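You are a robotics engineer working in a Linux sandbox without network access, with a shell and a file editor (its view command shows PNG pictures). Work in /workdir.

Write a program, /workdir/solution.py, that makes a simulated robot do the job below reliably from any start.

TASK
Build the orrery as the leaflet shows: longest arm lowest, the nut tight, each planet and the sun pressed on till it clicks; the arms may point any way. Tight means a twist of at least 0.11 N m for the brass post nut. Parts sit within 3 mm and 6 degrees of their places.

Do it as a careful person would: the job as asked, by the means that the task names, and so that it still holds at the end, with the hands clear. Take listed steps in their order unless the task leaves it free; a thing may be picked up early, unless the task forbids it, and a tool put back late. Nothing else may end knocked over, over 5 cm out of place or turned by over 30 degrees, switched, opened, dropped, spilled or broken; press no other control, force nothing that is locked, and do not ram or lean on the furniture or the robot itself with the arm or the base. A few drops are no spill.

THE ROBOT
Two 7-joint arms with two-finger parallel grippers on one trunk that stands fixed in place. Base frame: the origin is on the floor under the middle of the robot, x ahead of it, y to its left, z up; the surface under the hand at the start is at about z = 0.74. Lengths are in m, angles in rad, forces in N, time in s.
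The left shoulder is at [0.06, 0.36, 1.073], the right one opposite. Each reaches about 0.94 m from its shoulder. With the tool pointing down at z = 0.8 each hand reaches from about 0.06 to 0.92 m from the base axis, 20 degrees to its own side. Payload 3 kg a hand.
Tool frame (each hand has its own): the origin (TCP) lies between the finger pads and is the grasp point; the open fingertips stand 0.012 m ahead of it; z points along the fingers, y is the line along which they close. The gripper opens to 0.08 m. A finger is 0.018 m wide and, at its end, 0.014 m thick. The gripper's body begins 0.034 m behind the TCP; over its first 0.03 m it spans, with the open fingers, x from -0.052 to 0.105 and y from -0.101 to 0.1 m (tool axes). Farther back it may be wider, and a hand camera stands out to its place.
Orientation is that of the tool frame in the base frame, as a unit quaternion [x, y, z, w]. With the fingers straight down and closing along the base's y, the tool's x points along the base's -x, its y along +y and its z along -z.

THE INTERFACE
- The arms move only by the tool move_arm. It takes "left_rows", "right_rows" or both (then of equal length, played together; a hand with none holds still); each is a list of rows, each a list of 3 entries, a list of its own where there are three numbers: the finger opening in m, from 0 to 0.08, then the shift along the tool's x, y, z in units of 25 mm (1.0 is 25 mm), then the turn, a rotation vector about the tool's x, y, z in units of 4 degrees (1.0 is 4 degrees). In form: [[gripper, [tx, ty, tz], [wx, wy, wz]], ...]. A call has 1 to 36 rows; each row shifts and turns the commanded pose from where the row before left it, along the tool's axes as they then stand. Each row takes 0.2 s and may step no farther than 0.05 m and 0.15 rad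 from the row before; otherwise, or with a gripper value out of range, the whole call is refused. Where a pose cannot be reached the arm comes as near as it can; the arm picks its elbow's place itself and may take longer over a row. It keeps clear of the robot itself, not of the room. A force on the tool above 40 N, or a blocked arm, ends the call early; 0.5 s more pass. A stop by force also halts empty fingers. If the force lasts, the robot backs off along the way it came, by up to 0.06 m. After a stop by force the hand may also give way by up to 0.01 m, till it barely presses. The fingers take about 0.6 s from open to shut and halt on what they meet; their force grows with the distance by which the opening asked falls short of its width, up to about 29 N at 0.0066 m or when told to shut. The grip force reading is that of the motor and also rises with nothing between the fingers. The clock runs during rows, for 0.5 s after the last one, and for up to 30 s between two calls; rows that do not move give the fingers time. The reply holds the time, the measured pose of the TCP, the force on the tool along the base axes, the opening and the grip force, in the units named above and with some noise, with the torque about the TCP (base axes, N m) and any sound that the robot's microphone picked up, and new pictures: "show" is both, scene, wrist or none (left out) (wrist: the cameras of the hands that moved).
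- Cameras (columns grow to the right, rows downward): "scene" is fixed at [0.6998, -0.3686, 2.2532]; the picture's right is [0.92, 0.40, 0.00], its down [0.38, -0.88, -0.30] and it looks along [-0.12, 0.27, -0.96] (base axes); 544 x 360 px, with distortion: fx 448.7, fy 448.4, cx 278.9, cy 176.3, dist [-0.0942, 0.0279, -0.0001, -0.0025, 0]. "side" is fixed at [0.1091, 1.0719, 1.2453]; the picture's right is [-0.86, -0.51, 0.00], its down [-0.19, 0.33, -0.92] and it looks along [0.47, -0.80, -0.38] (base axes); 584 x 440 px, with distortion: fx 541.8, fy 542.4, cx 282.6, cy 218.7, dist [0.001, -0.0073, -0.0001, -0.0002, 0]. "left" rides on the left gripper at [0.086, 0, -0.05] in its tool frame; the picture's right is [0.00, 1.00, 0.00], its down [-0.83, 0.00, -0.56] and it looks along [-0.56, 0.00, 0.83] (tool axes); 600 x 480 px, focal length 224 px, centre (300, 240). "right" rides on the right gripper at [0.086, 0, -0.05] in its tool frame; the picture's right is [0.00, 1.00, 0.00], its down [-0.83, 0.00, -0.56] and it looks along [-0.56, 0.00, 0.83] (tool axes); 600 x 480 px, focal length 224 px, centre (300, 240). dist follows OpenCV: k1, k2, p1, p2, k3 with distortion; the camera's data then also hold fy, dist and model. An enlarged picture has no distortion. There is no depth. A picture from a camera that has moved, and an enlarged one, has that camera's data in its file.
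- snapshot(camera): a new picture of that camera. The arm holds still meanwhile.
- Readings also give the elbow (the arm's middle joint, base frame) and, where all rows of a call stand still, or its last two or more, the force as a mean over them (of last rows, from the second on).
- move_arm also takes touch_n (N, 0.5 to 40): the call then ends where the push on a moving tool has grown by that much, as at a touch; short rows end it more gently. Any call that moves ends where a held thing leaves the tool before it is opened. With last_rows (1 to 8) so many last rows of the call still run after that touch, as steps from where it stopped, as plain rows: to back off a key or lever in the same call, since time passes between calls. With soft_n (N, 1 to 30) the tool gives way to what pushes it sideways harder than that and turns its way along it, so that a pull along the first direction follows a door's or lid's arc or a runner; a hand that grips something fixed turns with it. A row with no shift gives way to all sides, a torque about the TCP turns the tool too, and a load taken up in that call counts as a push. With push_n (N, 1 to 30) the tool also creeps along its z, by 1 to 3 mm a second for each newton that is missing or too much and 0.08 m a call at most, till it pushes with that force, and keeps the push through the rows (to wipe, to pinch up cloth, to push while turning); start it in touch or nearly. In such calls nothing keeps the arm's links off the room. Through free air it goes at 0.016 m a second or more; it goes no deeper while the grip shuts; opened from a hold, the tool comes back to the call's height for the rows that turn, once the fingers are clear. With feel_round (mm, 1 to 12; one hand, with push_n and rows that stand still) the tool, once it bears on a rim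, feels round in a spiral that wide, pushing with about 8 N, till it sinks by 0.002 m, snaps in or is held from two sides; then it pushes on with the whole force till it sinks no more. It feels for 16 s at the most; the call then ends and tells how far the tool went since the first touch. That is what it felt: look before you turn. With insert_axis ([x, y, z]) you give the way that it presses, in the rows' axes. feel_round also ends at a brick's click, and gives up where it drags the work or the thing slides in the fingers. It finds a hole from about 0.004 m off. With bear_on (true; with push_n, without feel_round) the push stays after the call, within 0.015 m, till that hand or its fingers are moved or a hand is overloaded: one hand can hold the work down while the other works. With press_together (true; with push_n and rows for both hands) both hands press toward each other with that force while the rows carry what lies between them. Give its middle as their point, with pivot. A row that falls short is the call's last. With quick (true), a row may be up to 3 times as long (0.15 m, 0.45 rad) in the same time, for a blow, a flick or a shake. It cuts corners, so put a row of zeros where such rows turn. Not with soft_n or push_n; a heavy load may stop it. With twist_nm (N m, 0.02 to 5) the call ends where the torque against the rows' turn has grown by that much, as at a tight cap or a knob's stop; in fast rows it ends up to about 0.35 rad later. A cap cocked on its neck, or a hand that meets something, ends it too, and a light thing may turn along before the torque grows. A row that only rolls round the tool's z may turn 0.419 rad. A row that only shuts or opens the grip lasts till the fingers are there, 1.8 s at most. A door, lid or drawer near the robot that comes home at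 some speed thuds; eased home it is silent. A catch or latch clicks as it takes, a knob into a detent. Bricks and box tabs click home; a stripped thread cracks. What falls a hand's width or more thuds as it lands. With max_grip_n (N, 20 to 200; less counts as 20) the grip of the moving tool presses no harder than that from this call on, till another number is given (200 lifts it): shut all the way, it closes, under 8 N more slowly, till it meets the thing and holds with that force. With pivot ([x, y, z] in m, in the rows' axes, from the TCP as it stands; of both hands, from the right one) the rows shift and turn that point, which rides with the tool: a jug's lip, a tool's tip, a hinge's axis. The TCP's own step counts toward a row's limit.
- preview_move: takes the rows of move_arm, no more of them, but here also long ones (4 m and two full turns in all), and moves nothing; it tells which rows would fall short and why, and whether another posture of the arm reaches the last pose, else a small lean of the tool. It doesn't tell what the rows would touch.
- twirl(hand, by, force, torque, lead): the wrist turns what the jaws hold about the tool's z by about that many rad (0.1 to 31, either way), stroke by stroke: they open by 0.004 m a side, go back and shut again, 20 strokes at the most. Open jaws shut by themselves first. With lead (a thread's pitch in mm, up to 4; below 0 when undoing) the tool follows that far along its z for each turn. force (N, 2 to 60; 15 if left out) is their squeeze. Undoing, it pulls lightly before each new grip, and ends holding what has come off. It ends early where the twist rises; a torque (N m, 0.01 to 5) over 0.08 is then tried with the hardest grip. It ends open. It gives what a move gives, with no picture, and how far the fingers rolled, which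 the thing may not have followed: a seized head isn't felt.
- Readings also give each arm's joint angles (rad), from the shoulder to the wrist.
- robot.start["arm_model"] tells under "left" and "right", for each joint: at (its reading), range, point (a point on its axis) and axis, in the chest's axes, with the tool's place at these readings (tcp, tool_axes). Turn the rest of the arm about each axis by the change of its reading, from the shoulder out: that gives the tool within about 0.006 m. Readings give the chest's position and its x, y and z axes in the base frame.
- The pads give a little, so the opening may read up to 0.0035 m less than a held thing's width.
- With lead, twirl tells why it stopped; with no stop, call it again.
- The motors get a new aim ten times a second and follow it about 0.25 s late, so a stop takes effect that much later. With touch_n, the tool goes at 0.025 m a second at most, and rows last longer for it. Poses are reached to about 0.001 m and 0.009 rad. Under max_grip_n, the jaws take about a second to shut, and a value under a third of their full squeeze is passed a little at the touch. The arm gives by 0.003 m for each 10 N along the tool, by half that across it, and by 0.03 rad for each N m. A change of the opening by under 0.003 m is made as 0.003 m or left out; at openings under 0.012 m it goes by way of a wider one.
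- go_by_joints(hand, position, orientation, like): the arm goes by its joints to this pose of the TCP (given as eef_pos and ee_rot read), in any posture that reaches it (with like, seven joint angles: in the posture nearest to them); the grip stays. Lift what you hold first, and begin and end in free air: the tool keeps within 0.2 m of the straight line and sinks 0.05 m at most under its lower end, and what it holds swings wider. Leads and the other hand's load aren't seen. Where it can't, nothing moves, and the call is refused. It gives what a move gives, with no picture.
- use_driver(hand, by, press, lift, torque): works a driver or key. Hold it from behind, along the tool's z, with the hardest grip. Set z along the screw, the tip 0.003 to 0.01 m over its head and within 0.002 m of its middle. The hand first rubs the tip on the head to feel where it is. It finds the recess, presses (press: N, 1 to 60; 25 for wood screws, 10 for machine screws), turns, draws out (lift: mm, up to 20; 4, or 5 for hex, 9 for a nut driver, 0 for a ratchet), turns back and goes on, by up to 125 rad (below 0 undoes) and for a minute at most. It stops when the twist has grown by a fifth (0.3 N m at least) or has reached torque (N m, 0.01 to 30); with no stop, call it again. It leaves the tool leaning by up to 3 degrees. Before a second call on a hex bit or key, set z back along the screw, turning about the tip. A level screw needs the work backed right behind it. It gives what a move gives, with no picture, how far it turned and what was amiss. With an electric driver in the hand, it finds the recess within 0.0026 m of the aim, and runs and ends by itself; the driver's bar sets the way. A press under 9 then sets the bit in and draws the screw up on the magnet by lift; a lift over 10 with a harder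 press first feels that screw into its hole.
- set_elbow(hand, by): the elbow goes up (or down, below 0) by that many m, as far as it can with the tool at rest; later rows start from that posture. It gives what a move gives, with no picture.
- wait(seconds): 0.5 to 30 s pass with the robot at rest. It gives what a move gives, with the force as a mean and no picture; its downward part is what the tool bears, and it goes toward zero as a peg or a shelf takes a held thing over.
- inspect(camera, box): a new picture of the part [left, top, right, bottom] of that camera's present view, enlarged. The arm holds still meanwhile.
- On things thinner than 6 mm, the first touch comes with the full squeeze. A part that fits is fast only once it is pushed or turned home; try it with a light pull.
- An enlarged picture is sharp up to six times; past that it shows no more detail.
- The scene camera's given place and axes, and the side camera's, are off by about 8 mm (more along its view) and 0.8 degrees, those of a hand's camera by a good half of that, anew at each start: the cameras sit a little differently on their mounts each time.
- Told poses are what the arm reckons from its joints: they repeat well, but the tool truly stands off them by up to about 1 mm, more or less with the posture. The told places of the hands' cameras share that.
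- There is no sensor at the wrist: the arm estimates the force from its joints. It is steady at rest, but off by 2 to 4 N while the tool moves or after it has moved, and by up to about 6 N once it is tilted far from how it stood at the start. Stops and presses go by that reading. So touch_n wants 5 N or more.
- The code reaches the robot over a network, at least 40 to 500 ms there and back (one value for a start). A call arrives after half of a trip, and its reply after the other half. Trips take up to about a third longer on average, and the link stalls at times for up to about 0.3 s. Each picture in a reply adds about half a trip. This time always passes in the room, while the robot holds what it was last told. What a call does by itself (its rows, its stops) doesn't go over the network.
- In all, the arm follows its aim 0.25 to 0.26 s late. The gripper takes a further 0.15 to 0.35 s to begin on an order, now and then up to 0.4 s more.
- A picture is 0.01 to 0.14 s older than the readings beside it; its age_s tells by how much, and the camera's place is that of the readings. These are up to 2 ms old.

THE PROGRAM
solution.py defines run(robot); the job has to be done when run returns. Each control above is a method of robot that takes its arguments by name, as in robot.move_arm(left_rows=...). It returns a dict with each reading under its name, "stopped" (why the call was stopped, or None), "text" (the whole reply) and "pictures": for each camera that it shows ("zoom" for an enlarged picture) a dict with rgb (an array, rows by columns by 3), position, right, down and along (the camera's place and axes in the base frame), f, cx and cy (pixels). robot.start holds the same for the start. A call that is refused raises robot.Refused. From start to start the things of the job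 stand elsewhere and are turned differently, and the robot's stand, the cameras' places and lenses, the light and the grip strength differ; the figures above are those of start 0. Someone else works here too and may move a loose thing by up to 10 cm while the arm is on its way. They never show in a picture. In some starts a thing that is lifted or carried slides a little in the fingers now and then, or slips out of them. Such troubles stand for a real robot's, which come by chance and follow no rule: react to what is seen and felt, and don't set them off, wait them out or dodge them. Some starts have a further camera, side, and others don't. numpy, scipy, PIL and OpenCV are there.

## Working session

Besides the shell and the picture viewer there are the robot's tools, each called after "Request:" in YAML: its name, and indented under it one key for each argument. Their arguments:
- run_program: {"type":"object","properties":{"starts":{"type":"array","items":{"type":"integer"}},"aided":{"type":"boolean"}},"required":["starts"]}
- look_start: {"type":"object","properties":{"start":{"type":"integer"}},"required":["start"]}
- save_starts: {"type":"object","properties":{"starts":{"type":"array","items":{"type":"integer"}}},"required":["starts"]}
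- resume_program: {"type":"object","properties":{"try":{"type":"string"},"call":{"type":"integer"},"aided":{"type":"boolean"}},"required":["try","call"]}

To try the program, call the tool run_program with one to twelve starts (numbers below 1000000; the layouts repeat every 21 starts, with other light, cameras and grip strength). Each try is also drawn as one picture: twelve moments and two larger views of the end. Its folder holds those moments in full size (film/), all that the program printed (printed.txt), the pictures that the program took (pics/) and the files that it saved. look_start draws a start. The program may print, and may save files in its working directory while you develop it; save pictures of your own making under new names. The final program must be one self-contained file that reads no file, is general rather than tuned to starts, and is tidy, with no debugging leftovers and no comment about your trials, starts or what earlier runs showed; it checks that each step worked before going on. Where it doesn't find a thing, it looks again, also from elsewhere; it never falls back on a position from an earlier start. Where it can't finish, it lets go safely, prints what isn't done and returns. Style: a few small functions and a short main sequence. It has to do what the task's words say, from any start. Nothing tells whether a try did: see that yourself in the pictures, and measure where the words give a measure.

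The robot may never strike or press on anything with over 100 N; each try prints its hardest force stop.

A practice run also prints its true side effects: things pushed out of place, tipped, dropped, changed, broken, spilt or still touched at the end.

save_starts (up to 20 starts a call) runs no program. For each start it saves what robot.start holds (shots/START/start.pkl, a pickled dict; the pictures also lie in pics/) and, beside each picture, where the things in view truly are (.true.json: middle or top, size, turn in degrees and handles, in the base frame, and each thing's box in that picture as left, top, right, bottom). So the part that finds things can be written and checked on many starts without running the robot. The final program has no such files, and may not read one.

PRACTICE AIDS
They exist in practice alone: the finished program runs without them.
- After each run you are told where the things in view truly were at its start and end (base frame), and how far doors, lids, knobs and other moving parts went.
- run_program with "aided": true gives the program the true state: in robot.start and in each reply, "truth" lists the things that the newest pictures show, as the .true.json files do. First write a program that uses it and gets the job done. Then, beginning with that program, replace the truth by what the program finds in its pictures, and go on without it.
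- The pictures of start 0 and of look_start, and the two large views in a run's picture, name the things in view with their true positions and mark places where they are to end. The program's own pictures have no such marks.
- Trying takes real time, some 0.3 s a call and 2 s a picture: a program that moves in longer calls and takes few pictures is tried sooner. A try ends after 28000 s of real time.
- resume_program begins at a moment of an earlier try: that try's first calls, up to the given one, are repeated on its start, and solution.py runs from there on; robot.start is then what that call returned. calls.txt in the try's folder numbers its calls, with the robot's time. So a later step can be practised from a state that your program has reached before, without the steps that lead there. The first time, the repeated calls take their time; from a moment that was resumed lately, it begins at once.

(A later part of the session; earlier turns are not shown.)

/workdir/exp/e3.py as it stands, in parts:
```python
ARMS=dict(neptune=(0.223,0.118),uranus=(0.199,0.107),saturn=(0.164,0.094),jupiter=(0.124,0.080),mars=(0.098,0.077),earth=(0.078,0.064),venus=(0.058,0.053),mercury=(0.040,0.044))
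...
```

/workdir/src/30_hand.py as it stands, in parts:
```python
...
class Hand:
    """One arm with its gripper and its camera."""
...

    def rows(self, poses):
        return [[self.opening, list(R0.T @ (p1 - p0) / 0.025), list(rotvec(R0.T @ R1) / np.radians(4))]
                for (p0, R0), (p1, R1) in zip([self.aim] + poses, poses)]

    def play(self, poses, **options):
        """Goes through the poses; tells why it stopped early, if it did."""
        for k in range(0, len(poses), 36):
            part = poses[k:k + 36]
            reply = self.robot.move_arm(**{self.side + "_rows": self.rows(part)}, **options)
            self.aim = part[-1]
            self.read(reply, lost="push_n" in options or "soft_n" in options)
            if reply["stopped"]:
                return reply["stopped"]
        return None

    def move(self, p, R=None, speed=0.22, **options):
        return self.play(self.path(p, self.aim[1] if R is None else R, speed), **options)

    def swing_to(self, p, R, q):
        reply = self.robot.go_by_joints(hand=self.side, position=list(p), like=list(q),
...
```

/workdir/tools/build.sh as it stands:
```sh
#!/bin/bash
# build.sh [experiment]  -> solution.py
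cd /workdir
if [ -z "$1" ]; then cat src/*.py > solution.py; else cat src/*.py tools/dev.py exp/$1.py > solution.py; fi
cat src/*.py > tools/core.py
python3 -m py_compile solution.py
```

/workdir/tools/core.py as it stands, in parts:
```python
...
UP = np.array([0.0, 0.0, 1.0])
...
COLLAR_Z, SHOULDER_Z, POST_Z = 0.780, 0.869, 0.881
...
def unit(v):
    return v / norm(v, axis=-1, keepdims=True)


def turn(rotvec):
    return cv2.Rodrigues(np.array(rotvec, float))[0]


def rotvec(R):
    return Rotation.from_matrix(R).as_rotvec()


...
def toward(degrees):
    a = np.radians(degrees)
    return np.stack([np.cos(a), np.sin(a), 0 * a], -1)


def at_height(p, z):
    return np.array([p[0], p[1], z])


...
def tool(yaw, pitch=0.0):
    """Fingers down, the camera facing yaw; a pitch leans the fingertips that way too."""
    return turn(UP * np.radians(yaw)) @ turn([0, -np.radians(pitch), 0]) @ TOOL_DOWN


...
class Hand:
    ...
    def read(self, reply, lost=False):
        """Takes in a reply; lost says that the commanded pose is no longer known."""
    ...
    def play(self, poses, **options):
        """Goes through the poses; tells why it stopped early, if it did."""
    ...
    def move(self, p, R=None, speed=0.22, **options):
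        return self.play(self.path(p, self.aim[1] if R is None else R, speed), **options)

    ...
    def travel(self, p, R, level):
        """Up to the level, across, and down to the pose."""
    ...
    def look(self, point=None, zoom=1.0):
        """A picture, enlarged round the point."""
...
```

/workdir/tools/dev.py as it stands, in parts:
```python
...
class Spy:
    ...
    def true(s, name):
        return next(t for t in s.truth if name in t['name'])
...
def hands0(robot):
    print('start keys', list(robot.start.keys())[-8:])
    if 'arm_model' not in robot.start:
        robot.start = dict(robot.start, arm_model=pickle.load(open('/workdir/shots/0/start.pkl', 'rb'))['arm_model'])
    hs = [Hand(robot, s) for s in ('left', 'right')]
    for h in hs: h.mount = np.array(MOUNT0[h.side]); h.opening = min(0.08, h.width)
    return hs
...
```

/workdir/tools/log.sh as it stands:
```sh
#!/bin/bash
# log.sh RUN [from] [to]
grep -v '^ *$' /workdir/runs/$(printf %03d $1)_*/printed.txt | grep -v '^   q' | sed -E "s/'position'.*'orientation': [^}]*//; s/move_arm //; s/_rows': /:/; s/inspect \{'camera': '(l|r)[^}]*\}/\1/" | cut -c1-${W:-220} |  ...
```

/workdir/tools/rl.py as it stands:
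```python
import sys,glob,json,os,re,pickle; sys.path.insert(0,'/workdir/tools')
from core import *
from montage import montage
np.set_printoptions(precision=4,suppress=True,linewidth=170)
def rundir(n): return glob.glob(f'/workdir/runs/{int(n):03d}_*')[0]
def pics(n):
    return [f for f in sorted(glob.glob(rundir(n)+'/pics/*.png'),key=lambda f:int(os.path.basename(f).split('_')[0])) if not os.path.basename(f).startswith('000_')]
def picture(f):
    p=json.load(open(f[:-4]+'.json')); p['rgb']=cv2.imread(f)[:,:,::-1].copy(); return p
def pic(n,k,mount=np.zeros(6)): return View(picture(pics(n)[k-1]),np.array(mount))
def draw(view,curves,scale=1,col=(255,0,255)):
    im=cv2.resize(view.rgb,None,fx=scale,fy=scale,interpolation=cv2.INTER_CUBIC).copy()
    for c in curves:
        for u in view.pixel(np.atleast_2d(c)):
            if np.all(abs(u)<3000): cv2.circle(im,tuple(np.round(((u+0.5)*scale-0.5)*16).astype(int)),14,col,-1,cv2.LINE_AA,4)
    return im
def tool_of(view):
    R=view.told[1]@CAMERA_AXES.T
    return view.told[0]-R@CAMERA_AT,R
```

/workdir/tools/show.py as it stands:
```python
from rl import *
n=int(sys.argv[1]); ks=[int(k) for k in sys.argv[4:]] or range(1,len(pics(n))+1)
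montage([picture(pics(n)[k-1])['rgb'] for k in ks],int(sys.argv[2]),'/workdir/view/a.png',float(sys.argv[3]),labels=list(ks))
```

```bash
cd /workdir && W=330 tools/log.sh 12; python3 tools/show.py 12 3 0.66
```

```text
start keys ['right_finger_force', 'right_joint angles', 'right_elbow', 'chest position', 'chest axes', 'truth', 'pictures', 'arm_model']
#1 pic1 l 
#2 t=277.4 go_by_joints {'hand': 'left', } [0.4991, 0.2287, 0.9798] F [-2.0, 0.7, 1.0] w 0.0198 0.0 
#3 t=278.6 {'left:3} [0.4989, 0.2295, 0.8532] F [-0.2, -0.8, 0.3] w 0.0198 0.1 
#4 t=280.1 {'left:2} [0.4992, 0.2291, 0.8532] F [0.5, 0.2, -0.4] w 0.0299 0.1 
#5 pic2 l 
  located [0.4985 0.2282 0.7929] moved [-0.4925 -0.8515 -0.1263] 1.0
#6 t=281.9 {'left:4} [0.4989, 0.228, 0.79] F [-2.2, 0.7, 1.7] w 0.0299 0.2 
#7 t=283.4 {'left:2} [0.4989, 0.2279, 0.7903] F [-2.0, 0.1, 2.0] w 0.0096 28.9 
#8 t=285.7 {'left:8} [0.4992, 0.2278, 0.9628] F [2.1, 1.4, 0.8] w 0.0096 28.8 
#9 t=291.8 go_by_joints {'hand': 'left', } [0.493, 0.1329, 0.9629] F [0.2, 0.9, -0.6] w 0.0096 29.5 
#10 t=292.6 {'left:1} [0.4928, 0.1331, 0.9509] F [0.1, 1.2, -0.3] w 0.0096 29.4 
#11 pic3 l 
  hub in hand [57.8059  0.1901 39.5866] was [57.9377 -0.2489 39.4095] 0.43333333333333335
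#12 t=294.4 {'left:3} [0.4932, 0.1325, 0.9343] F [0.2, 0.3, 0.0] w 0.0096 29.0 
#13 t=296.2 {'left:5, 'touch_n': 7} [0.4944, 0.1339, 0.9168] F [3.0, 0.3, -1.3] w 0.0096 29.6 ["stopped in row 4 (left hand): the force on the tool changed by as much as was asked; the commanded pose now lies on the row's line, as far along as the tool got"]
MOUNT venus hub top at [0.4794 0.078  0.8773] expected 0.857
#14 t=297.7 {'left:2} [0.4935, 0.1325, 0.9158] F [3.6, 0.0, -1.7] w 0.0195 0.1 
#15 t=298.8 {'left:2} [0.4926, 0.131, 0.9798] F [0.9, 3.3, -2.0] w 0.0195 0.0 
#16 t=299.9 {'left:2} [0.4917, 0.1295, 1.0495] F [1.9, -1.7, -0.4] w 0.0195 0.1 
#17 t=303.1 go_by_joints {'hand': 'left', } [0.33, 0.3604, 1.0999] F [-0.1, 1.2, -1.3] w 0.0195 0.1 
#18 t=305.3 go_by_joints {'hand': 'right', } [0.5004, -0.3299, 0.9999] F [-0.9, -0.4, -0.6] w 0.0198 0.1 
#19 pic4 snapshot {'camera': 'right'} ['taken']
#20 t=306.9 go_by_joints {'hand': 'right', } [0.5358, -0.3382, 0.9801] F [-0.6, -1.7, -0.4] w 0.0198 0.1 
#21 t=308.2 {'right:3} [0.5353, -0.3383, 0.8533] F [-2.0, 0.4, -1.2] w 0.0198 0.0 
#22 t=309.6 {'right:2} [0.5353, -0.3384, 0.8532] F [-1.8, 0.3, -1.6] w 0.0296 0.1 
#23 pic5 r 
  located [ 0.5352 -0.3396  0.7928] moved [-0.0004 -1.0866 -0.1721] 0.9852941176470589
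#24 t=311.4 {'right:4} [0.5354, -0.3394, 0.7902] F [-1.5, 0.7, -1.5] w 0.0296 0.0 
#25 t=312.9 {'right:2} [0.5354, -0.3395, 0.7902] F [-1.4, 0.7, -1.6] w 0.0101 29.4 
#26 t=315.0 {'right:7} [0.5345, -0.3393, 0.955] F [-1.1, 0.0, -2.9] w 0.0101 28.7 
#27 t=316.9 go_by_joints {'hand': 'right', } [0.5226, -0.0436, 0.9561] F [-3.1, 4.6, -0.8] w 0.0 22.3 ['heard: thud', 'stopped (right hand): the held thing left the tool; the commanded pose is now the measured one']
#28 t=318.2 {'right:3} [0.4894, 0.0305, 0.9428] F [-1.4, 0.4, -2.8] w 0.0 22.9 
FAILED Failed('the right hand did not get to [0.486 0.037 0.942]')
```

View /workdir/runs/012_start0/film.png

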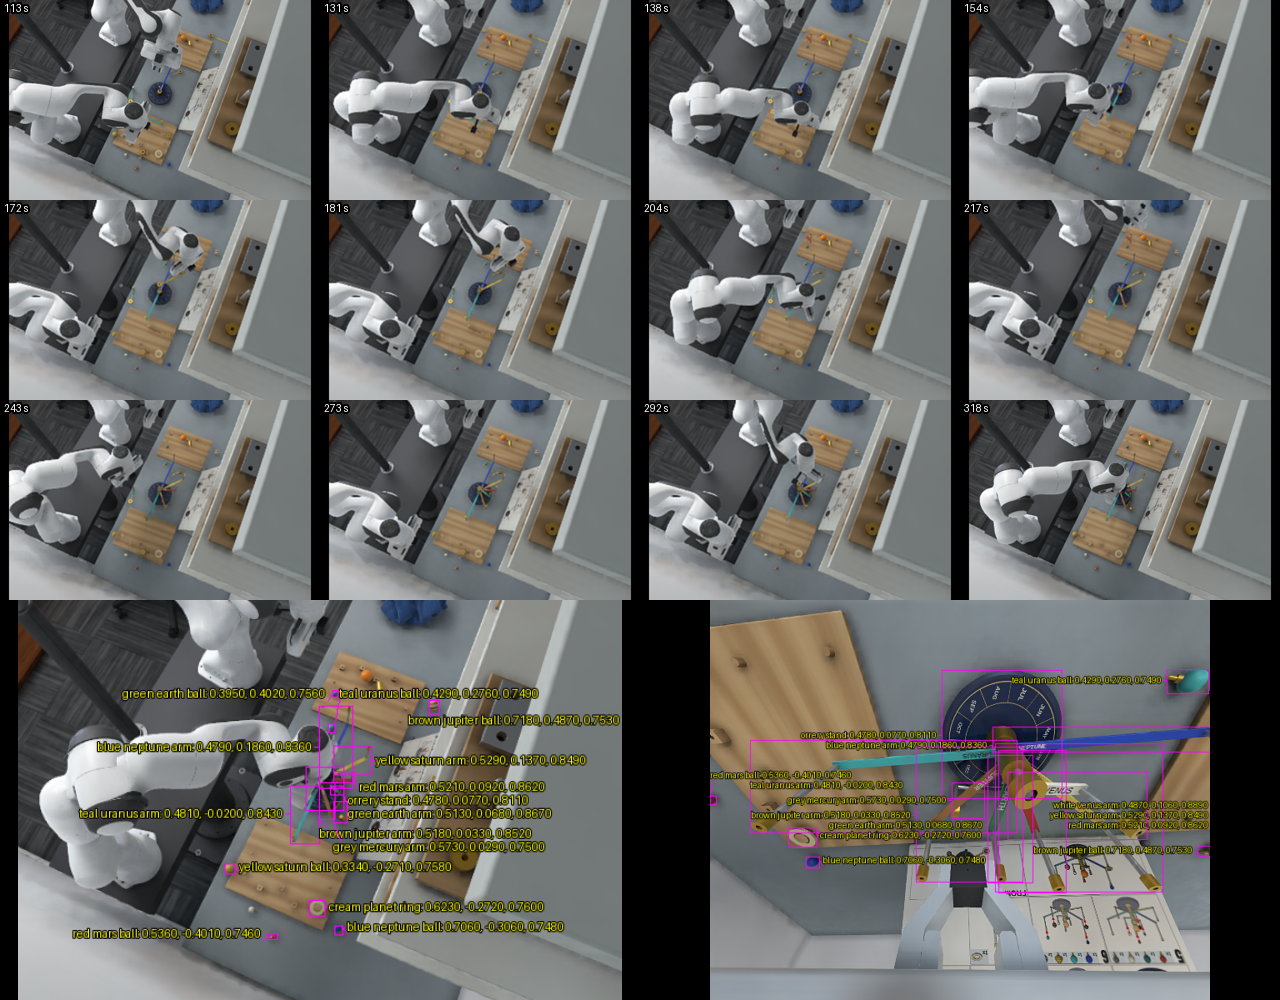

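```bash
cd /workdir
cat exp/common2.txt > exp/e4.py; cat >> exp/e4.py <<'E'
def go(robot):
    L,Rr=hands0(robot); post=np.array([0.4783,0.0765,POST_Z]); L.opening=0
    c=np.array([0.4932,0.1325,0.924]); L.move(c); L.look(post-0.012*UP,6)
    rad=toward(75); tan=toward(165)
    for a,b in [(0,0),(0,.4),(0,-.4),(.4,0),(-.4,0),(0,.8),(0,-.8),(.8,0),(-.8,0),(.5,.5),(-.5,.5),(.5,-.5),(-.5,-.5),(0,0),(1.2,0),(-1.2,0),(0,1.2),(0,-1.2),(0,0)]:
        p=c+(a*rad+b*tan)/1000
        L.move(p+0.006*UP,speed=0.05); L.move(p-0.002*UP,speed=0.02); at=L.at.copy(); f0=L.force
        st=L.move(p-0.011*UP,speed=0.01,touch_n=6)
        print('PROBE',a,b,'at',((at-c)@rad*1000).round(2),((at-c)@tan*1000).round(2),'end',((L.at-c)@rad*1000).round(2),((L.at-c)@tan*1000).round(2),L.at[2],'dF',L.force-f0,bool(st))
        if not st: L.look(post-0.012*UP,6) if a==b==0 else None
E
tools/build.sh e4; sed -n 186,189p runs/012_start0/calls.txt
```

```text
186 292.8 s inspect
187 294.4 s move_arm
188 296.2 s move_arm
189 297.7 s move_arm
```

Request:
resume_program:
  try: "012_start0"
  call: 187
  aided: true

```text
start 0: the program ran to its end; ended at 373 s after 60 calls; force stops 0; side effects: orrery venus arm is still touched; picture: runs/013_start0/film.png
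truly, at the start (base frame, m): orrery stand middle [0.478, 0.077, 0.811], turned -23.0 degrees; blue neptune arm middle [0.48, 0.342, 0.808], turned 0.0 degrees; teal uranus arm middle [0.468, -0.102, 0.802], turned 0.0 degrees; yellow saturn arm middle [0.71, 0.603, 0.787], turned -2.0 degrees; brown jupiter arm middle [0.575, -0.152, 0.789], turned 180.0 degrees; red mars arm middle [0.357, 0.478, 0.787], turned -40.0 degrees; green earth arm middle [0.324, -0.009, 0.772], turned 99.0 degrees; white venus arm middle [0.522, 0.252, 0.767], turned -135.0 degrees; grey mercury arm middle [0.534, -0.315, 0.771], turned -87.0 degrees; cream planet ring middle [0.623, -0.272, 0.76], turned -90.0 degrees; blue neptune ball middle [0.706, -0.306, 0.748], turned -32.0 degrees; teal uranus ball middle [0.429, 0.276, 0.749], turned -105.0 degrees; yellow saturn ball middle [0.334, -0.271, 0.758], turned 147.0 degrees; brown jupiter ball middle [0.718, 0.487, 0.753], turned -49.0 degrees; red mars ball middle [0.536, -0.401, 0.746], turned -143.0 degrees; green earth ball middle [0.395, 0.402, 0.756], turned 90.0 degrees
truly, at the end (base frame, m): orrery stand middle [0.478, 0.077, 0.811], turned -23.0 degrees; blue neptune arm middle [0.479, 0.185, 0.836], turned 90.0 degrees; teal uranus arm middle [0.481, -0.02, 0.843], turned -89.0 degrees; yellow saturn arm middle [0.529, 0.137, 0.849], turned 51.0 degrees; brown jupiter arm middle [0.518, 0.033, 0.852], turned -48.0 degrees; red mars arm middle [0.521, 0.092, 0.862], turned 21.0 degrees; green earth arm middle [0.514, 0.068, 0.867], turned -14.0 degrees; white venus arm middle [0.485, 0.101, 0.895], turned 74.0 degrees; grey mercury arm middle [0.534, -0.315, 0.771], turned -87.0 degrees; cream planet ring middle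 [0.623, -0.272, 0.76], turned -90.0 degrees; blue neptune ball middle [0.706, -0.306, 0.748], turned -32.0 degrees; teal uranus ball middle [0.429, 0.276, 0.749], turned -105.0 degrees; yellow saturn ball middle [0.334, -0.271, 0.758], turned 147.0 degrees; brown jupiter ball middle [0.718, 0.487, 0.753], turned -49.0 degrees; red mars ball middle [0.536, -0.401, 0.746], turned -143.0 degrees; green earth ball middle [0.395, 0.402, 0.756], turned 90.0 degrees
0.4934, 0.1316, 0.9222] F [1.4, -0.5, 1.2] w 0.0096 29.3 
#60 t=372.6 move_arm {'left_rows': 5, 'touch_n': 6} [0.494, 0.1324, 0.9172] F [1.8, 3.0, 1.4] w 0.0096 28.6 ["stopped in row 5 (left hand): the force on the tool changed by as much as was asked; the commanded pose now lies on the row's line, as far along as the tool got"]
PROBE 0 0 at -0.82 -0.43 end 0.11 -0.8 0.9172 dF [0.4 3.5 0.2] True
```

```bash
cd /workdir; grep PROBE runs/013_start0/printed.txt; python3 tools/show.py 13 2 1.0; ls runs/013_start0/pics
```

```text
PROBE 0 0 at 0.15 -0.17 end -0.32 0.02 0.9136 dF [-0.5  0.9 -1. ] False
PROBE 0 0.4 at 0.16 0.56 end -0.05 0.19 0.9129 dF [ 0.7 -0.2 -0.3] False
PROBE 0 -0.4 at 0.08 -0.7 end 0.3 -0.75 0.9129 dF [0.2 0.1 0.3] False
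PROBE 0.4 0 at 0.08 -0.7 end 0.52 -0.79 0.9132 dF [ 0.3 -0.5  0.3] False
PROBE -0.4 0 at -0.42 0.41 end 0.27 -0.24 0.9181 dF [1.4 2.7 1.2] True
PROBE 0 0.8 at -0.84 0.81 end -0.14 0.9 0.9189 dF [0.6 1.1 2.2] True
PROBE 0 -0.8 at -0.61 -1.2 end 0.55 -0.89 0.9182 dF [-0.2  2.2 -0.8] True
PROBE 0.8 0 at -0.33 -0.3 end 0.82 0.01 0.9176 dF [ 2.   1.2 -0.3] True
PROBE -0.8 0 at -2.04 0.28 end -0.62 -0.37 0.9194 dF [-0.7  0.9  0.6] True
PROBE 0.5 0.5 at -0.67 0.96 end 0.28 0.49 0.9181 dF [ 0.4  1.4 -0.2] True
PROBE -0.5 0.5 at -1.47 0.85 end -0.96 0.88 0.9193 dF [0.5 1.2 0.9] True
PROBE 0.5 -0.5 at -0.65 -0.28 end 0.57 -0.57 0.9175 dF [2.2 1.4 1.6] True
PROBE -0.5 -0.5 at -0.94 -0.36 end -0.79 -0.52 0.9191 dF [-1.1  1.3  1.5] True
PROBE 0 0 at -0.74 0.84 end 0.32 -0.02 0.9174 dF [1.5 1.  1.2] True
PROBE 1.2 0 at -0.07 -0.12 end -0.07 -0.12 0.9128 dF [-0.4 -2.8 -2.1] False
PROBE -1.2 0 at -2.58 0.34 end -1.75 -0.05 0.9195 dF [ 1.7  1.8 -1.3] True
PROBE 0 1.2 at -0.9 1.42 end 0.32 1.12 0.9176 dF [-0.1  2.3  0.7] True
PROBE 0 -1.2 at -1.2 -0.94 end -0.28 -0.9 0.9184 dF [ 1.9 -0.6 -1.4] True
PROBE 0 0 at -0.82 -0.43 end 0.11 -0.8 0.9172 dF [0.4 3.5 0.2] True
230_zoom.json
230_zoom.png
235_zoom.json
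235_zoom.png
```

View /workdir/view/a.png

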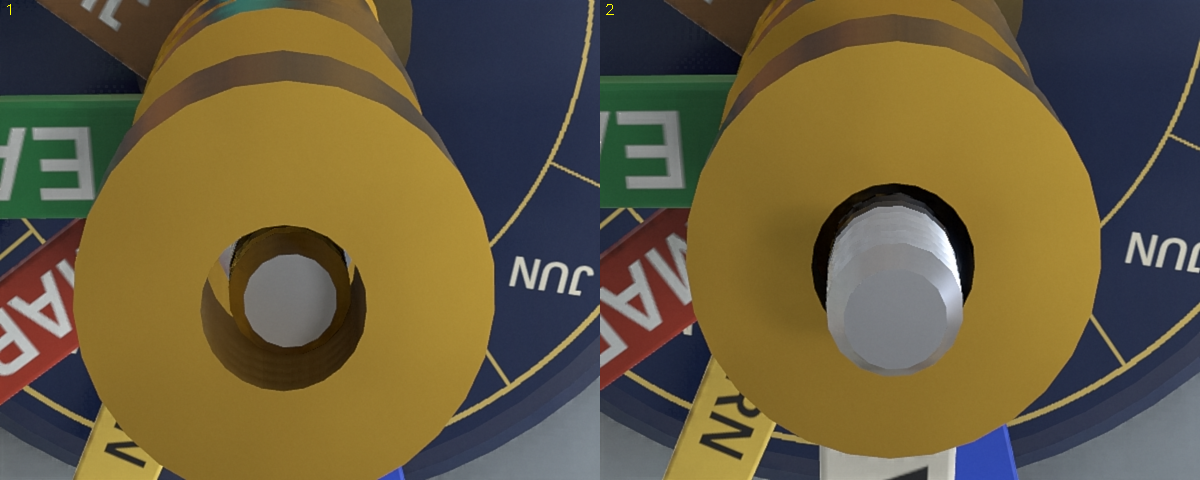

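```bash
cd /workdir
cat exp/common2.txt > exp/e5.py; cat >> exp/e5.py <<'E'
def go(robot):
    L,Rr=hands0(robot); post=np.array([0.4783,0.0765,POST_Z])
    h=L if L.width<0.015 else Rr; h.opening=0
    name='neptune' if h is L else 'mercury'; ln,ht=ARMS[name]
    rad=unit(at_height(h.at-post,0)); tan=np.cross(UP,rad)
    c=at_height(h.at,SHOULDER_Z+ht-0.003); h.move(c+0.004*UP,speed=0.04)
    def hubz():
        h.look(post,6); t=robot.true(name+' arm'); return t['foot_top_z']
    print('FREE',hubz())
    rng=np.random.default_rng(1)
    for k in range(9):
        a,b=rng.uniform(-1,1,2); p=c+(a*rad+b*tan)/1000
        h.move(p+0.008*UP,speed=0.05); h.move(p+0.002*UP,speed=0.02)
        st=h.move(p-0.003*UP,speed=0.01,touch_n=6); z0=hubz(); a0=h.at
        t=np.arange(1,37)/36; z=h.at[2]
        poses=[(at_height(p,z)+0.0018*np.sin(2*np.pi*4.5*s)*rad+0.001*np.sin(2*np.pi*s)*tan-0.001*s*UP,h.aim[1]) for s in t]
        h.play(poses); z1=hubz(); a1=h.at
        print('TRIAL',round(a,2),round(b,2),'straight',bool(st),z0,a0[2],'wiggled',z1,a1[2],h.force)
E
tools/build.sh e5
```

```text
(no output)
```

Request:
resume_program:
  try: "009_start0"
  call: 77
  aided: true

```text
start 0: the program ran to its end; ended at 212 s after 56 calls; force stops 0; side effects: orrery neptune arm is still touched; picture: runs/014_start0/film.png
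truly, at the start (base frame, m): orrery stand middle [0.478, 0.077, 0.811], turned -23.0 degrees; blue neptune arm middle [0.48, 0.342, 0.808], turned 0.0 degrees; teal uranus arm middle [0.468, -0.102, 0.802], turned 0.0 degrees; yellow saturn arm middle [0.71, 0.603, 0.787], turned -2.0 degrees; brown jupiter arm middle [0.575, -0.152, 0.789], turned 180.0 degrees; red mars arm middle [0.357, 0.478, 0.787], turned -40.0 degrees; green earth arm middle [0.324, -0.009, 0.772], turned 99.0 degrees; white venus arm middle [0.522, 0.252, 0.767], turned -135.0 degrees; grey mercury arm middle [0.534, -0.315, 0.771], turned -87.0 degrees; cream planet ring middle [0.623, -0.272, 0.76], turned -90.0 degrees; blue neptune ball middle [0.706, -0.306, 0.748], turned -32.0 degrees; teal uranus ball middle [0.429, 0.276, 0.749], turned -105.0 degrees; yellow saturn ball middle [0.334, -0.271, 0.758], turned 147.0 degrees; brown jupiter ball middle [0.718, 0.487, 0.753], turned -49.0 degrees; red mars ball middle [0.536, -0.401, 0.746], turned -143.0 degrees; green earth ball middle [0.395, 0.402, 0.756], turned 90.0 degrees
truly, at the end (base frame, m): orrery stand middle [0.478, 0.077, 0.811], turned -23.0 degrees; blue neptune arm middle [0.478, 0.184, 0.928], turned 90.0 degrees; teal uranus arm middle [0.468, -0.102, 0.802], turned 0.0 degrees; yellow saturn arm middle [0.71, 0.603, 0.787], turned -2.0 degrees; brown jupiter arm middle [0.575, -0.152, 0.789], turned 180.0 degrees; red mars arm middle [0.357, 0.478, 0.787], turned -40.0 degrees; green earth arm middle [0.324, -0.009, 0.772], turned 99.0 degrees; white venus arm middle [0.522, 0.252, 0.767], turned -135.0 degrees; grey mercury arm middle [0.534, -0.315, 0.771], turned -87.0 degrees; cream planet ring middle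 [0.623, -0.272, 0.76], turned -90.0 degrees; blue neptune ball middle [0.706, -0.306, 0.748], turned -32.0 degrees; teal uranus ball middle [0.429, 0.276, 0.749], turned -105.0 degrees; yellow saturn ball middle [0.334, -0.271, 0.758], turned 147.0 degrees; brown jupiter ball middle [0.718, 0.487, 0.753], turned -49.0 degrees; red mars ball middle [0.536, -0.401, 0.746], turned -143.0 degrees; green earth ball middle [0.395, 0.402, 0.756], turned 90.0 degrees
'touch_n': 6} [0.4796, 0.2979, 0.9836] F [0.9, 2.6, -0.2] w 0.0104 28.8 
#54 pic18 inspect {'camera': 'left', 'box': [0, 177, 100, 257]} 
#55 t=211.2 move_arm {'left_rows': 36} [0.4796, 0.2983, 0.9853] F [0.4, 0.8, 0.9] w 0.0104 28.6 
#56 pic19 inspect {'camera': 'left', 'box': [0, 177, 100, 257]} 
TRIAL -0.73 -0.19 straight False [0.868, 0.987] 0.9836 wiggled [0.869, 0.988] 0.9853 [0.4 0.8 0.9]
```

Request:
resume_program:
  try: "011_start0"
  call: 202
  aided: true

```text
start 0: the program ran to its end; ended at 427 s after 56 calls; force stops 1, the hardest at 54 N; side effects: orrery mercury arm is still touched; picture: runs/015_start0/film.png
truly, at the start (base frame, m): orrery stand middle [0.478, 0.077, 0.811], turned -23.0 degrees; blue neptune arm middle [0.48, 0.342, 0.808], turned 0.0 degrees; teal uranus arm middle [0.468, -0.102, 0.802], turned 0.0 degrees; yellow saturn arm middle [0.71, 0.603, 0.787], turned -2.0 degrees; brown jupiter arm middle [0.575, -0.152, 0.789], turned 180.0 degrees; red mars arm middle [0.357, 0.478, 0.787], turned -40.0 degrees; green earth arm middle [0.324, -0.009, 0.772], turned 99.0 degrees; white venus arm middle [0.522, 0.252, 0.767], turned -135.0 degrees; grey mercury arm middle [0.534, -0.315, 0.771], turned -87.0 degrees; cream planet ring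 middle [0.623, -0.272, 0.76], turned -90.0 degrees; blue neptune ball middle [0.706, -0.306, 0.748], turned -32.0 degrees; teal uranus ball middle [0.429, 0.276, 0.749], turned -105.0 degrees; yellow saturn ball middle [0.334, -0.271, 0.758], turned 147.0 degrees; brown jupiter ball middle [0.718, 0.487, 0.753], turned -49.0 degrees; red mars ball middle [0.536, -0.401, 0.746], turned -143.0 degrees; green earth ball middle [0.395, 0.402, 0.756], turned 90.0 degrees
truly, at the end (base frame, m): orrery stand middle [0.478, 0.077, 0.811], turned -23.0 degrees; blue neptune arm middle [0.483, 0.185, 0.837], turned 88.0 degrees; teal uranus arm middle [0.479, -0.02, 0.842], turned -90.0 degrees; yellow saturn arm middle [0.53, 0.136, 0.849], turned 50.0 degrees; brown jupiter arm middle [0.517, 0.032, 0.852], turned -50.0 degrees; red mars arm middle [0.521, 0.092, 0.862], turned 20.0 degrees; green earth arm middle [0.513, 0.067, 0.867], turned -15.0 degrees; white venus arm middle [0.522, 0.252, 0.767], turned -135.0 degrees; grey mercury arm middle [0.48, 0.061, 0.893], turned -79.0 degrees; cream planet ring middle [0.623, -0.272, 0.76], turned -90.0 degrees; blue neptune ball middle [0.706, -0.306, 0.748], turned -32.0 degrees; teal uranus ball middle [0.429, 0.276, 0.749], turned -105.0 degrees; yellow saturn ball middle [0.334, -0.271, 0.758], turned 147.0 degrees; brown jupiter ball middle [0.718, 0.487, 0.753], turned -49.0 degrees; red mars ball middle [0.536, -0.401, 0.746], turned -143.0 degrees; green earth ball middle [0.395, 0.402, 0.756], turned 90.0 degrees
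he hardest at 54 N']
#54 pic18 inspect {'camera': 'right', 'box': [335, 240, 435, 320]} 
#55 t=426.4 move_arm {'right_rows': 36} [0.4843, 0.0374, 0.9122] F [-0.4, -0.9, -0.8] w 0.0101 29.6 ['stops so far: 1, the hardest at 54 N']
#56 pic19 inspect {'camera': 'right', 'box': [332, 237, 432, 317]} 
TRIAL -0.73 -0.19 straight False [0.867, 0.914] 0.9098 wiggled [0.87, 0.917] 0.9122 [-0.4 -0.9 -0.8]
```

```bash
cd /workdir && grep -h "TRIAL\|FREE\|FAIL\|Error" runs/014_start0/printed.txt runs/015_start0/printed.txt
```

```text
FREE [0.872, 0.991]
TRIAL 0.02 0.9 straight False [0.865, 0.984] 0.9809 wiggled [0.865, 0.984] 0.9804 [ 0.9  0.  -1.1]
TRIAL -0.71 0.9 straight False [0.865, 0.984] 0.9815 wiggled [0.865, 0.985] 0.9817 [ 0.3  0.5 -0.2]
TRIAL -0.38 -0.15 straight False [0.866, 0.985] 0.9821 wiggled [0.868, 0.987] 0.9836 [1.1 2.2 0.7]
TRIAL 0.66 -0.18 straight False [0.867, 0.987] 0.9828 wiggled [0.869, 0.988] 0.9847 [ 0.4 -0.9 -2.2]
TRIAL 0.1 -0.94 straight False [0.868, 0.987] 0.9843 wiggled [0.87, 0.99] 0.9868 [ 1.5 -0.9 -0.3]
TRIAL 0.51 0.08 straight False [0.865, 0.984] 0.981 wiggled [0.864, 0.983] 0.9806 [ 1.6  1.9 -1.4]
TRIAL -0.34 0.58 straight False [0.867, 0.986] 0.9825 wiggled [0.866, 0.986] 0.9828 [-0.3  1.2 -1.7]
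TRIAL -0.39 -0.09 straight False [0.866, 0.986] 0.9828 wiggled [0.868, 0.987] 0.9843 [ 2.   1.1 -0.2]
TRIAL -0.73 -0.19 straight False [0.868, 0.987] 0.9836 wiggled [0.869, 0.988] 0.9853 [0.4 0.8 0.9]
FREE [0.873, 0.918]
TRIAL 0.02 0.9 straight False [0.865, 0.91] 0.9065 wiggled [0.865, 0.91] 0.9063 [-1.  -1.1 -2.4]
TRIAL -0.71 0.9 straight False [0.869, 0.914] 0.9099 wiggled [0.869, 0.914] 0.9103 [-0.3  0.1 -1.9]
TRIAL -0.38 -0.15 straight False [0.868, 0.913] 0.909 wiggled [0.869, 0.915] 0.9105 [-1.3 -1.1 -0.8]
TRIAL 0.66 -0.18 straight False [0.868, 0.914] 0.9099 wiggled [0.871, 0.916] 0.9124 [-0.3 -1.3 -1.6]
TRIAL 0.1 -0.94 straight False [0.869, 0.914] 0.9103 wiggled [0.872, 0.918] 0.9139 [-1.3 -1.9 -2.2]
TRIAL 0.51 0.08 straight False [0.865, 0.911] 0.9069 wiggled [0.865, 0.911] 0.907 [-1.2  0.1 -0.8]
TRIAL -0.34 0.58 straight False [0.866, 0.912] 0.908 wiggled [0.867, 0.913] 0.9091 [-1.8  0.  -2.2]
TRIAL -0.39 -0.09 straight False [0.867, 0.913] 0.9087 wiggled [0.868, 0.915] 0.9105 [-1.5 -0.4 -0.8]
TRIAL -0.73 -0.19 straight False [0.867, 0.914] 0.9098 wiggled [0.87, 0.917] 0.9122 [-0.4 -0.9 -0.8]
```

```bash
cd /workdir && cat > exp/e6.py <<'E'
def go(robot):
    L,Rr=hands0(robot)
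    for step in (0.001,0.004,0.006,0.014,0.016,0.104,-0.106):
        a=L.at.copy()
        L.read(robot.move_arm(left_rows=[[L.opening,[step,0,step],[0,0,0]]]*36),lost=True)
        print('STEP',step,'asked',step*25*36,'got',(L.at-a)*1000)
    for step in (0.004,0.014,0.016,0.104):
        a=L.axes.copy()
        L.read(robot.move_arm(left_rows=[[L.opening,[0,0,0],[0,0,step]]]*36),lost=True)
        print('TURN',step,'asked',step*4*36,'got',np.degrees(rotvec(a.T@L.axes)))
    for step in (0.0011,-0.0011,0.003):
        a=L.at.copy()
        L.read(robot.move_arm(left_rows=[[L.opening,[0.05*(-1)**(k//3),0,step],[0,0,0]] for k in range(36)]),lost=True)
        print('MIX',step,'asked',step*25*36,'got',(L.at-a)*1000)
E
tools/build.sh e6
```

```text
(no output)
```

Request:
resume_program:
  try: "008_start0"
  call: 37
  aided: true

```text
start 0: the program ran to its end; ended at 160 s after 14 calls; force stops 0; side effects: none; picture: runs/016_start0/film.png
truly, at the start (base frame, m): orrery stand middle [0.478, 0.077, 0.811], turned -23.0 degrees; blue neptune arm middle [0.48, 0.342, 0.808], turned 0.0 degrees; teal uranus arm middle [0.468, -0.102, 0.802], turned 0.0 degrees; yellow saturn arm middle [0.71, 0.603, 0.787], turned -2.0 degrees; brown jupiter arm middle [0.575, -0.152, 0.789], turned 180.0 degrees; red mars arm middle [0.357, 0.478, 0.787], turned -40.0 degrees; green earth arm middle [0.324, -0.009, 0.772], turned 99.0 degrees; white venus arm middle [0.522, 0.252, 0.767], turned -135.0 degrees; grey mercury arm middle [0.534, -0.315, 0.771], turned -87.0 degrees; cream planet ring middle [0.623, -0.272, 0.76], turned -90.0 degrees; blue neptune ball middle [0.706, -0.306, 0.748], turned -32.0 degrees; teal uranus ball middle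 [0.429, 0.276, 0.749], turned -105.0 degrees; yellow saturn ball middle [0.334, -0.271, 0.758], turned 147.0 degrees; brown jupiter ball middle [0.718, 0.487, 0.753], turned -49.0 degrees; red mars ball middle [0.536, -0.401, 0.746], turned -143.0 degrees; green earth ball middle [0.395, 0.402, 0.756], turned 90.0 degrees
truly, at the end (base frame, m): orrery stand middle [0.478, 0.077, 0.811], turned -23.0 degrees; blue neptune arm middle [0.48, 0.342, 0.808], turned 0.0 degrees; teal uranus arm middle [0.468, -0.102, 0.802], turned 0.0 degrees; yellow saturn arm middle [0.71, 0.603, 0.787], turned -2.0 degrees; brown jupiter arm middle [0.575, -0.152, 0.789], turned 180.0 degrees; red mars arm middle [0.357, 0.478, 0.787], turned -40.0 degrees; green earth arm middle [0.324, -0.009, 0.772], turned 99.0 degrees; white venus arm middle [0.522, 0.252, 0.767], turned -135.0 degrees; grey mercury arm middle [0.534, -0.315, 0.771], turned -87.0 degrees; cream planet ring middle [0.623, -0.272, 0.76], turned -90.0 degrees; blue neptune ball middle [0.706, -0.306, 0.748], turned -32.0 degrees; teal uranus ball middle [0.429, 0.276, 0.749], turned -105.0 degrees; yellow saturn ball middle [0.334, -0.271, 0.758], turned 147.0 degrees; brown jupiter ball middle [0.718, 0.487, 0.753], turned -49.0 degrees; red mars ball middle [0.536, -0.401, 0.746], turned -143.0 degrees; green earth ball middle [0.395, 0.402, 0.756], turned 90.0 degrees
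ws': 36} [0.3534, 0.3602, 1.1229] F [2.4, 1.0, 0.2] w 0.0697 0.0 
MIX 0.0011 asked 0.99 got [0.5 0.1 0.1]
#13 t=152.3 move_arm {'left_rows': 36} [0.3532, 0.3598, 1.1228] F [-0.2, 1.5, -1.2] w 0.0697 0.0 
MIX -0.0011 asked -0.99 got [-0.2 -0.4 -0.1]
#14 t=160.2 move_arm {'left_rows': 36} [0.3533, 0.3601, 1.12] F [0.4, 0.6, 1.7] w 0.0697 0.0 
MIX 0.003 asked 2.6999999999999997 got [ 0.1  0.3 -2.8]
```

```bash
cd /workdir && grep -h "STEP\|TURN\|MIX\|FAIL\|Error" runs/016_start0/printed.txt
```

```text
STEP 0.001 asked 0.9 got [0. 0. 0.]
STEP 0.004 asked 3.6 got [-3.6 -0.4 -3.3]
STEP 0.006 asked 5.3999999999999995 got [-3.6  0.2 -4.1]
STEP 0.014 asked 12.600000000000001 got [-14.7   0.1 -14.4]
STEP 0.016 asked 14.4 got [-13.9  -0.3 -14. ]
STEP 0.104 asked 93.60000000000001 got [-34.8   0.1 -34.6]
STEP -0.106 asked -95.39999999999999 got [93.7 -0.3 92.7]
TURN 0.004 asked 0.5760000000000001 got [-0.0009 -0.1146  1.0313]
TURN 0.014 asked 2.016 got [0.     0.     1.9475]
TURN 0.016 asked 2.3040000000000003 got [0.     0.     2.0651]
TURN 0.104 asked 14.975999999999999 got [ 0.      0.     15.1065]
MIX 0.0011 asked 0.99 got [0.5 0.1 0.1]
MIX -0.0011 asked -0.99 got [-0.2 -0.4 -0.1]
MIX 0.003 asked 2.6999999999999997 got [ 0.1  0.3 -2.8]
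```

```bash
cd /workdir && cat > exp/e6.py <<'E'
def go(robot):
    L,Rr=hands0(robot)
    L.travel(np.array([0.5,0.3,1.0]),tool(45),1.0)
    L.read(robot.move_arm(left_rows=[[L.opening,[0.2,0,0],[0,0,0]]]),lost=True)
    for step in (0.0024,0.0024,0.0052,0.0052,0.0064,0.0064):
        a=L.at.copy()
        L.read(robot.move_arm(left_rows=[[L.opening,[step,0,0],[0,0,0]]]*36),lost=True)
        print('STEP',step*25,'asked',step*25*36,'got',(L.at-a)@L.axes*1000)
    L.read(robot.move_arm(left_rows=[[L.opening,[0,0,0],[0,0,0.5]]]),lost=True)
    for step in (0.00004,0.00012,0.00022,0.00032,0.00045,0.00055,0.0007,0.0009,0.0013):
        v=L.look(); a=v.told[1]
        L.read(robot.move_arm(left_rows=[[L.opening,[0,0,0],[0,0,step/np.radians(4)]]]*36),lost=True)
        L.read(robot.move_arm(left_rows=[[L.opening,[0,0,0],[0,0,step/np.radians(4)]]]*36),lost=True)
        print('TURN',step,'got per row',(rotvec(L.look().told[1]@a.T)/72*1000))
E
tools/build.sh e6
```

```text
(no output)
```

Request:
resume_program:
  try: "008_start0"
  call: 37
  aided: true

```text
start 0: the program ran to its end; ended at 252 s after 45 calls; force stops 0; side effects: none; picture: runs/017_start0/film.png
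truly, at the start (base frame, m): orrery stand middle [0.478, 0.077, 0.811], turned -23.0 degrees; blue neptune arm middle [0.48, 0.342, 0.808], turned 0.0 degrees; teal uranus arm middle [0.468, -0.102, 0.802], turned 0.0 degrees; yellow saturn arm middle [0.71, 0.603, 0.787], turned -2.0 degrees; brown jupiter arm middle [0.575, -0.152, 0.789], turned 180.0 degrees; red mars arm middle [0.357, 0.478, 0.787], turned -40.0 degrees; green earth arm middle [0.324, -0.009, 0.772], turned 99.0 degrees; white venus arm middle [0.522, 0.252, 0.767], turned -135.0 degrees; grey mercury arm middle [0.534, -0.315, 0.771], turned -87.0 degrees; cream planet ring middle [0.623, -0.272, 0.76], turned -90.0 degrees; blue neptune ball middle [0.706, -0.306, 0.748], turned -32.0 degrees; teal uranus ball middle [0.429, 0.276, 0.749], turned -105.0 degrees; yellow saturn ball middle [0.334, -0.271, 0.758], turned 147.0 degrees; brown jupiter ball middle [0.718, 0.487, 0.753], turned -49.0 degrees; red mars ball middle [0.536, -0.401, 0.746], turned -143.0 degrees; green earth ball middle [0.395, 0.402, 0.756], turned 90.0 degrees
truly, at the end (base frame, m): orrery stand middle [0.478, 0.077, 0.811], turned -23.0 degrees; blue neptune arm middle [0.48, 0.342, 0.808], turned 0.0 degrees; teal uranus arm middle [0.468, -0.102, 0.802], turned 0.0 degrees; yellow saturn arm middle [0.71, 0.603, 0.787], turned -2.0 degrees; brown jupiter arm middle [0.575, -0.152, 0.789], turned 180.0 degrees; red mars arm middle [0.357, 0.478, 0.787], turned -40.0 degrees; green earth arm middle [0.324, -0.009, 0.772], turned 99.0 degrees; white venus arm middle [0.522, 0.252, 0.767], turned -135.0 degrees; grey mercury arm middle [0.534, -0.315, 0.771], turned -87.0 degrees; cream planet ring middle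 [0.623, -0.272, 0.76], turned -90.0 degrees; blue neptune ball middle [0.706, -0.306, 0.748], turned -32.0 degrees; teal uranus ball middle [0.429, 0.276, 0.749], turned -105.0 degrees; yellow saturn ball middle [0.334, -0.271, 0.758], turned 147.0 degrees; brown jupiter ball middle [0.718, 0.487, 0.753], turned -49.0 degrees; red mars ball middle [0.536, -0.401, 0.746], turned -143.0 degrees; green earth ball middle [0.395, 0.402, 0.756], turned 90.0 degrees
aken']
TURN 0.0009 got per row [ 0.0026 -0.0031 -0.976 ]
#42 pic17 snapshot {'camera': 'left'} ['taken']
#43 t=244.0 move_arm {'left_rows': 36} [0.4761, 0.2766, 1.0001] F [0.4, 1.0, -0.5] w 0.0697 0.1 
#44 t=251.9 move_arm {'left_rows': 36} [0.4761, 0.2767, 1.0001] F [-0.6, -0.5, -0.2] w 0.0697 0.2 
#45 pic18 snapshot {'camera': 'left'} ['taken']
TURN 0.0013 got per row [ 0.0053 -0.0034 -1.2035]
```

```bash
cd /workdir && grep -h "STEP\|TURN\|MIX\|FAIL\|Error" runs/017_start0/printed.txt
```

```text
STEP 0.06 asked 2.16 got [2.8278 0.2843 0.1125]
STEP 0.06 asked 2.16 got [ 3.2524 -0.14    0.1118]
STEP 0.13 asked 4.68 got [3.8175 0.143  0.2143]
STEP 0.13 asked 4.68 got [3.1108 0.1428 0.1117]
STEP 0.16 asked 5.76 got [ 7.9201 -0.279  -0.0646]
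STEP 0.16 asked 5.76 got [ 7.072   0.2868 -0.2734]
TURN 4e-05 got per row [ 0.0006 -0.0005  0.0054]
TURN 0.00012 got per row [ 0.0009 -0.0029 -0.2406]
TURN 0.00022 got per row [ 0.0011 -0.0018 -0.1186]
TURN 0.00032 got per row [-0.0029  0.0032 -0.3611]
TURN 0.00045 got per row [ 0.0034  0.0004 -0.4804]
TURN 0.00055 got per row [-0.0062 -0.0007 -0.6067]
TURN 0.0007 got per row [ 0.0007 -0.0006 -0.6108]
TURN 0.0009 got per row [ 0.0026 -0.0031 -0.976 ]
TURN 0.0013 got per row [ 0.0053 -0.0034 -1.2035]
```

```bash
cd /workdir
python3 - <<'E'
s=open('/workdir/src/30_hand.py').read()
a=s.index("    def rows(self, poses):"); b=s.index("    def move(self")
s=s[:a]+'''    def rows(self, poses):
        """Rows to these poses, in the steps that the robot resolves; moves the aim along."""
        (p0, R0), rows = self.aim, []
        for p1, R1 in poses:
            shift, twist = np.round(R0.T @ (p1 - p0), 4), 2 * np.round(rotvec(R0.T @ R1) / 2, 4)
            rows.append([self.opening, list(shift / 0.025), list(twist / np.radians(4))])
            self.aim = p0, R0 = p0 + R0 @ shift, R0 @ turn(twist)
        return rows

    def play(self, poses, **options):
        """Goes through the poses; tells why it stopped early, if it did."""
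        for k in range(0, len(poses), 36):
            reply = self.robot.move_arm(**{self.side + "_rows": self.rows(poses[k:k + 36])}, **options)
            self.read(reply, lost="push_n" in options or "soft_n" in options)
            if reply["stopped"]:
                return reply["stopped"]
        return None

'''+s[b:]
open('/workdir/src/30_hand.py','w').write(s)
E
python3 tools/show.py 14 5 0.42 && cp view/a.png view/b.png && python3 tools/show.py 15 5 0.42
```

```text
(no output)
```

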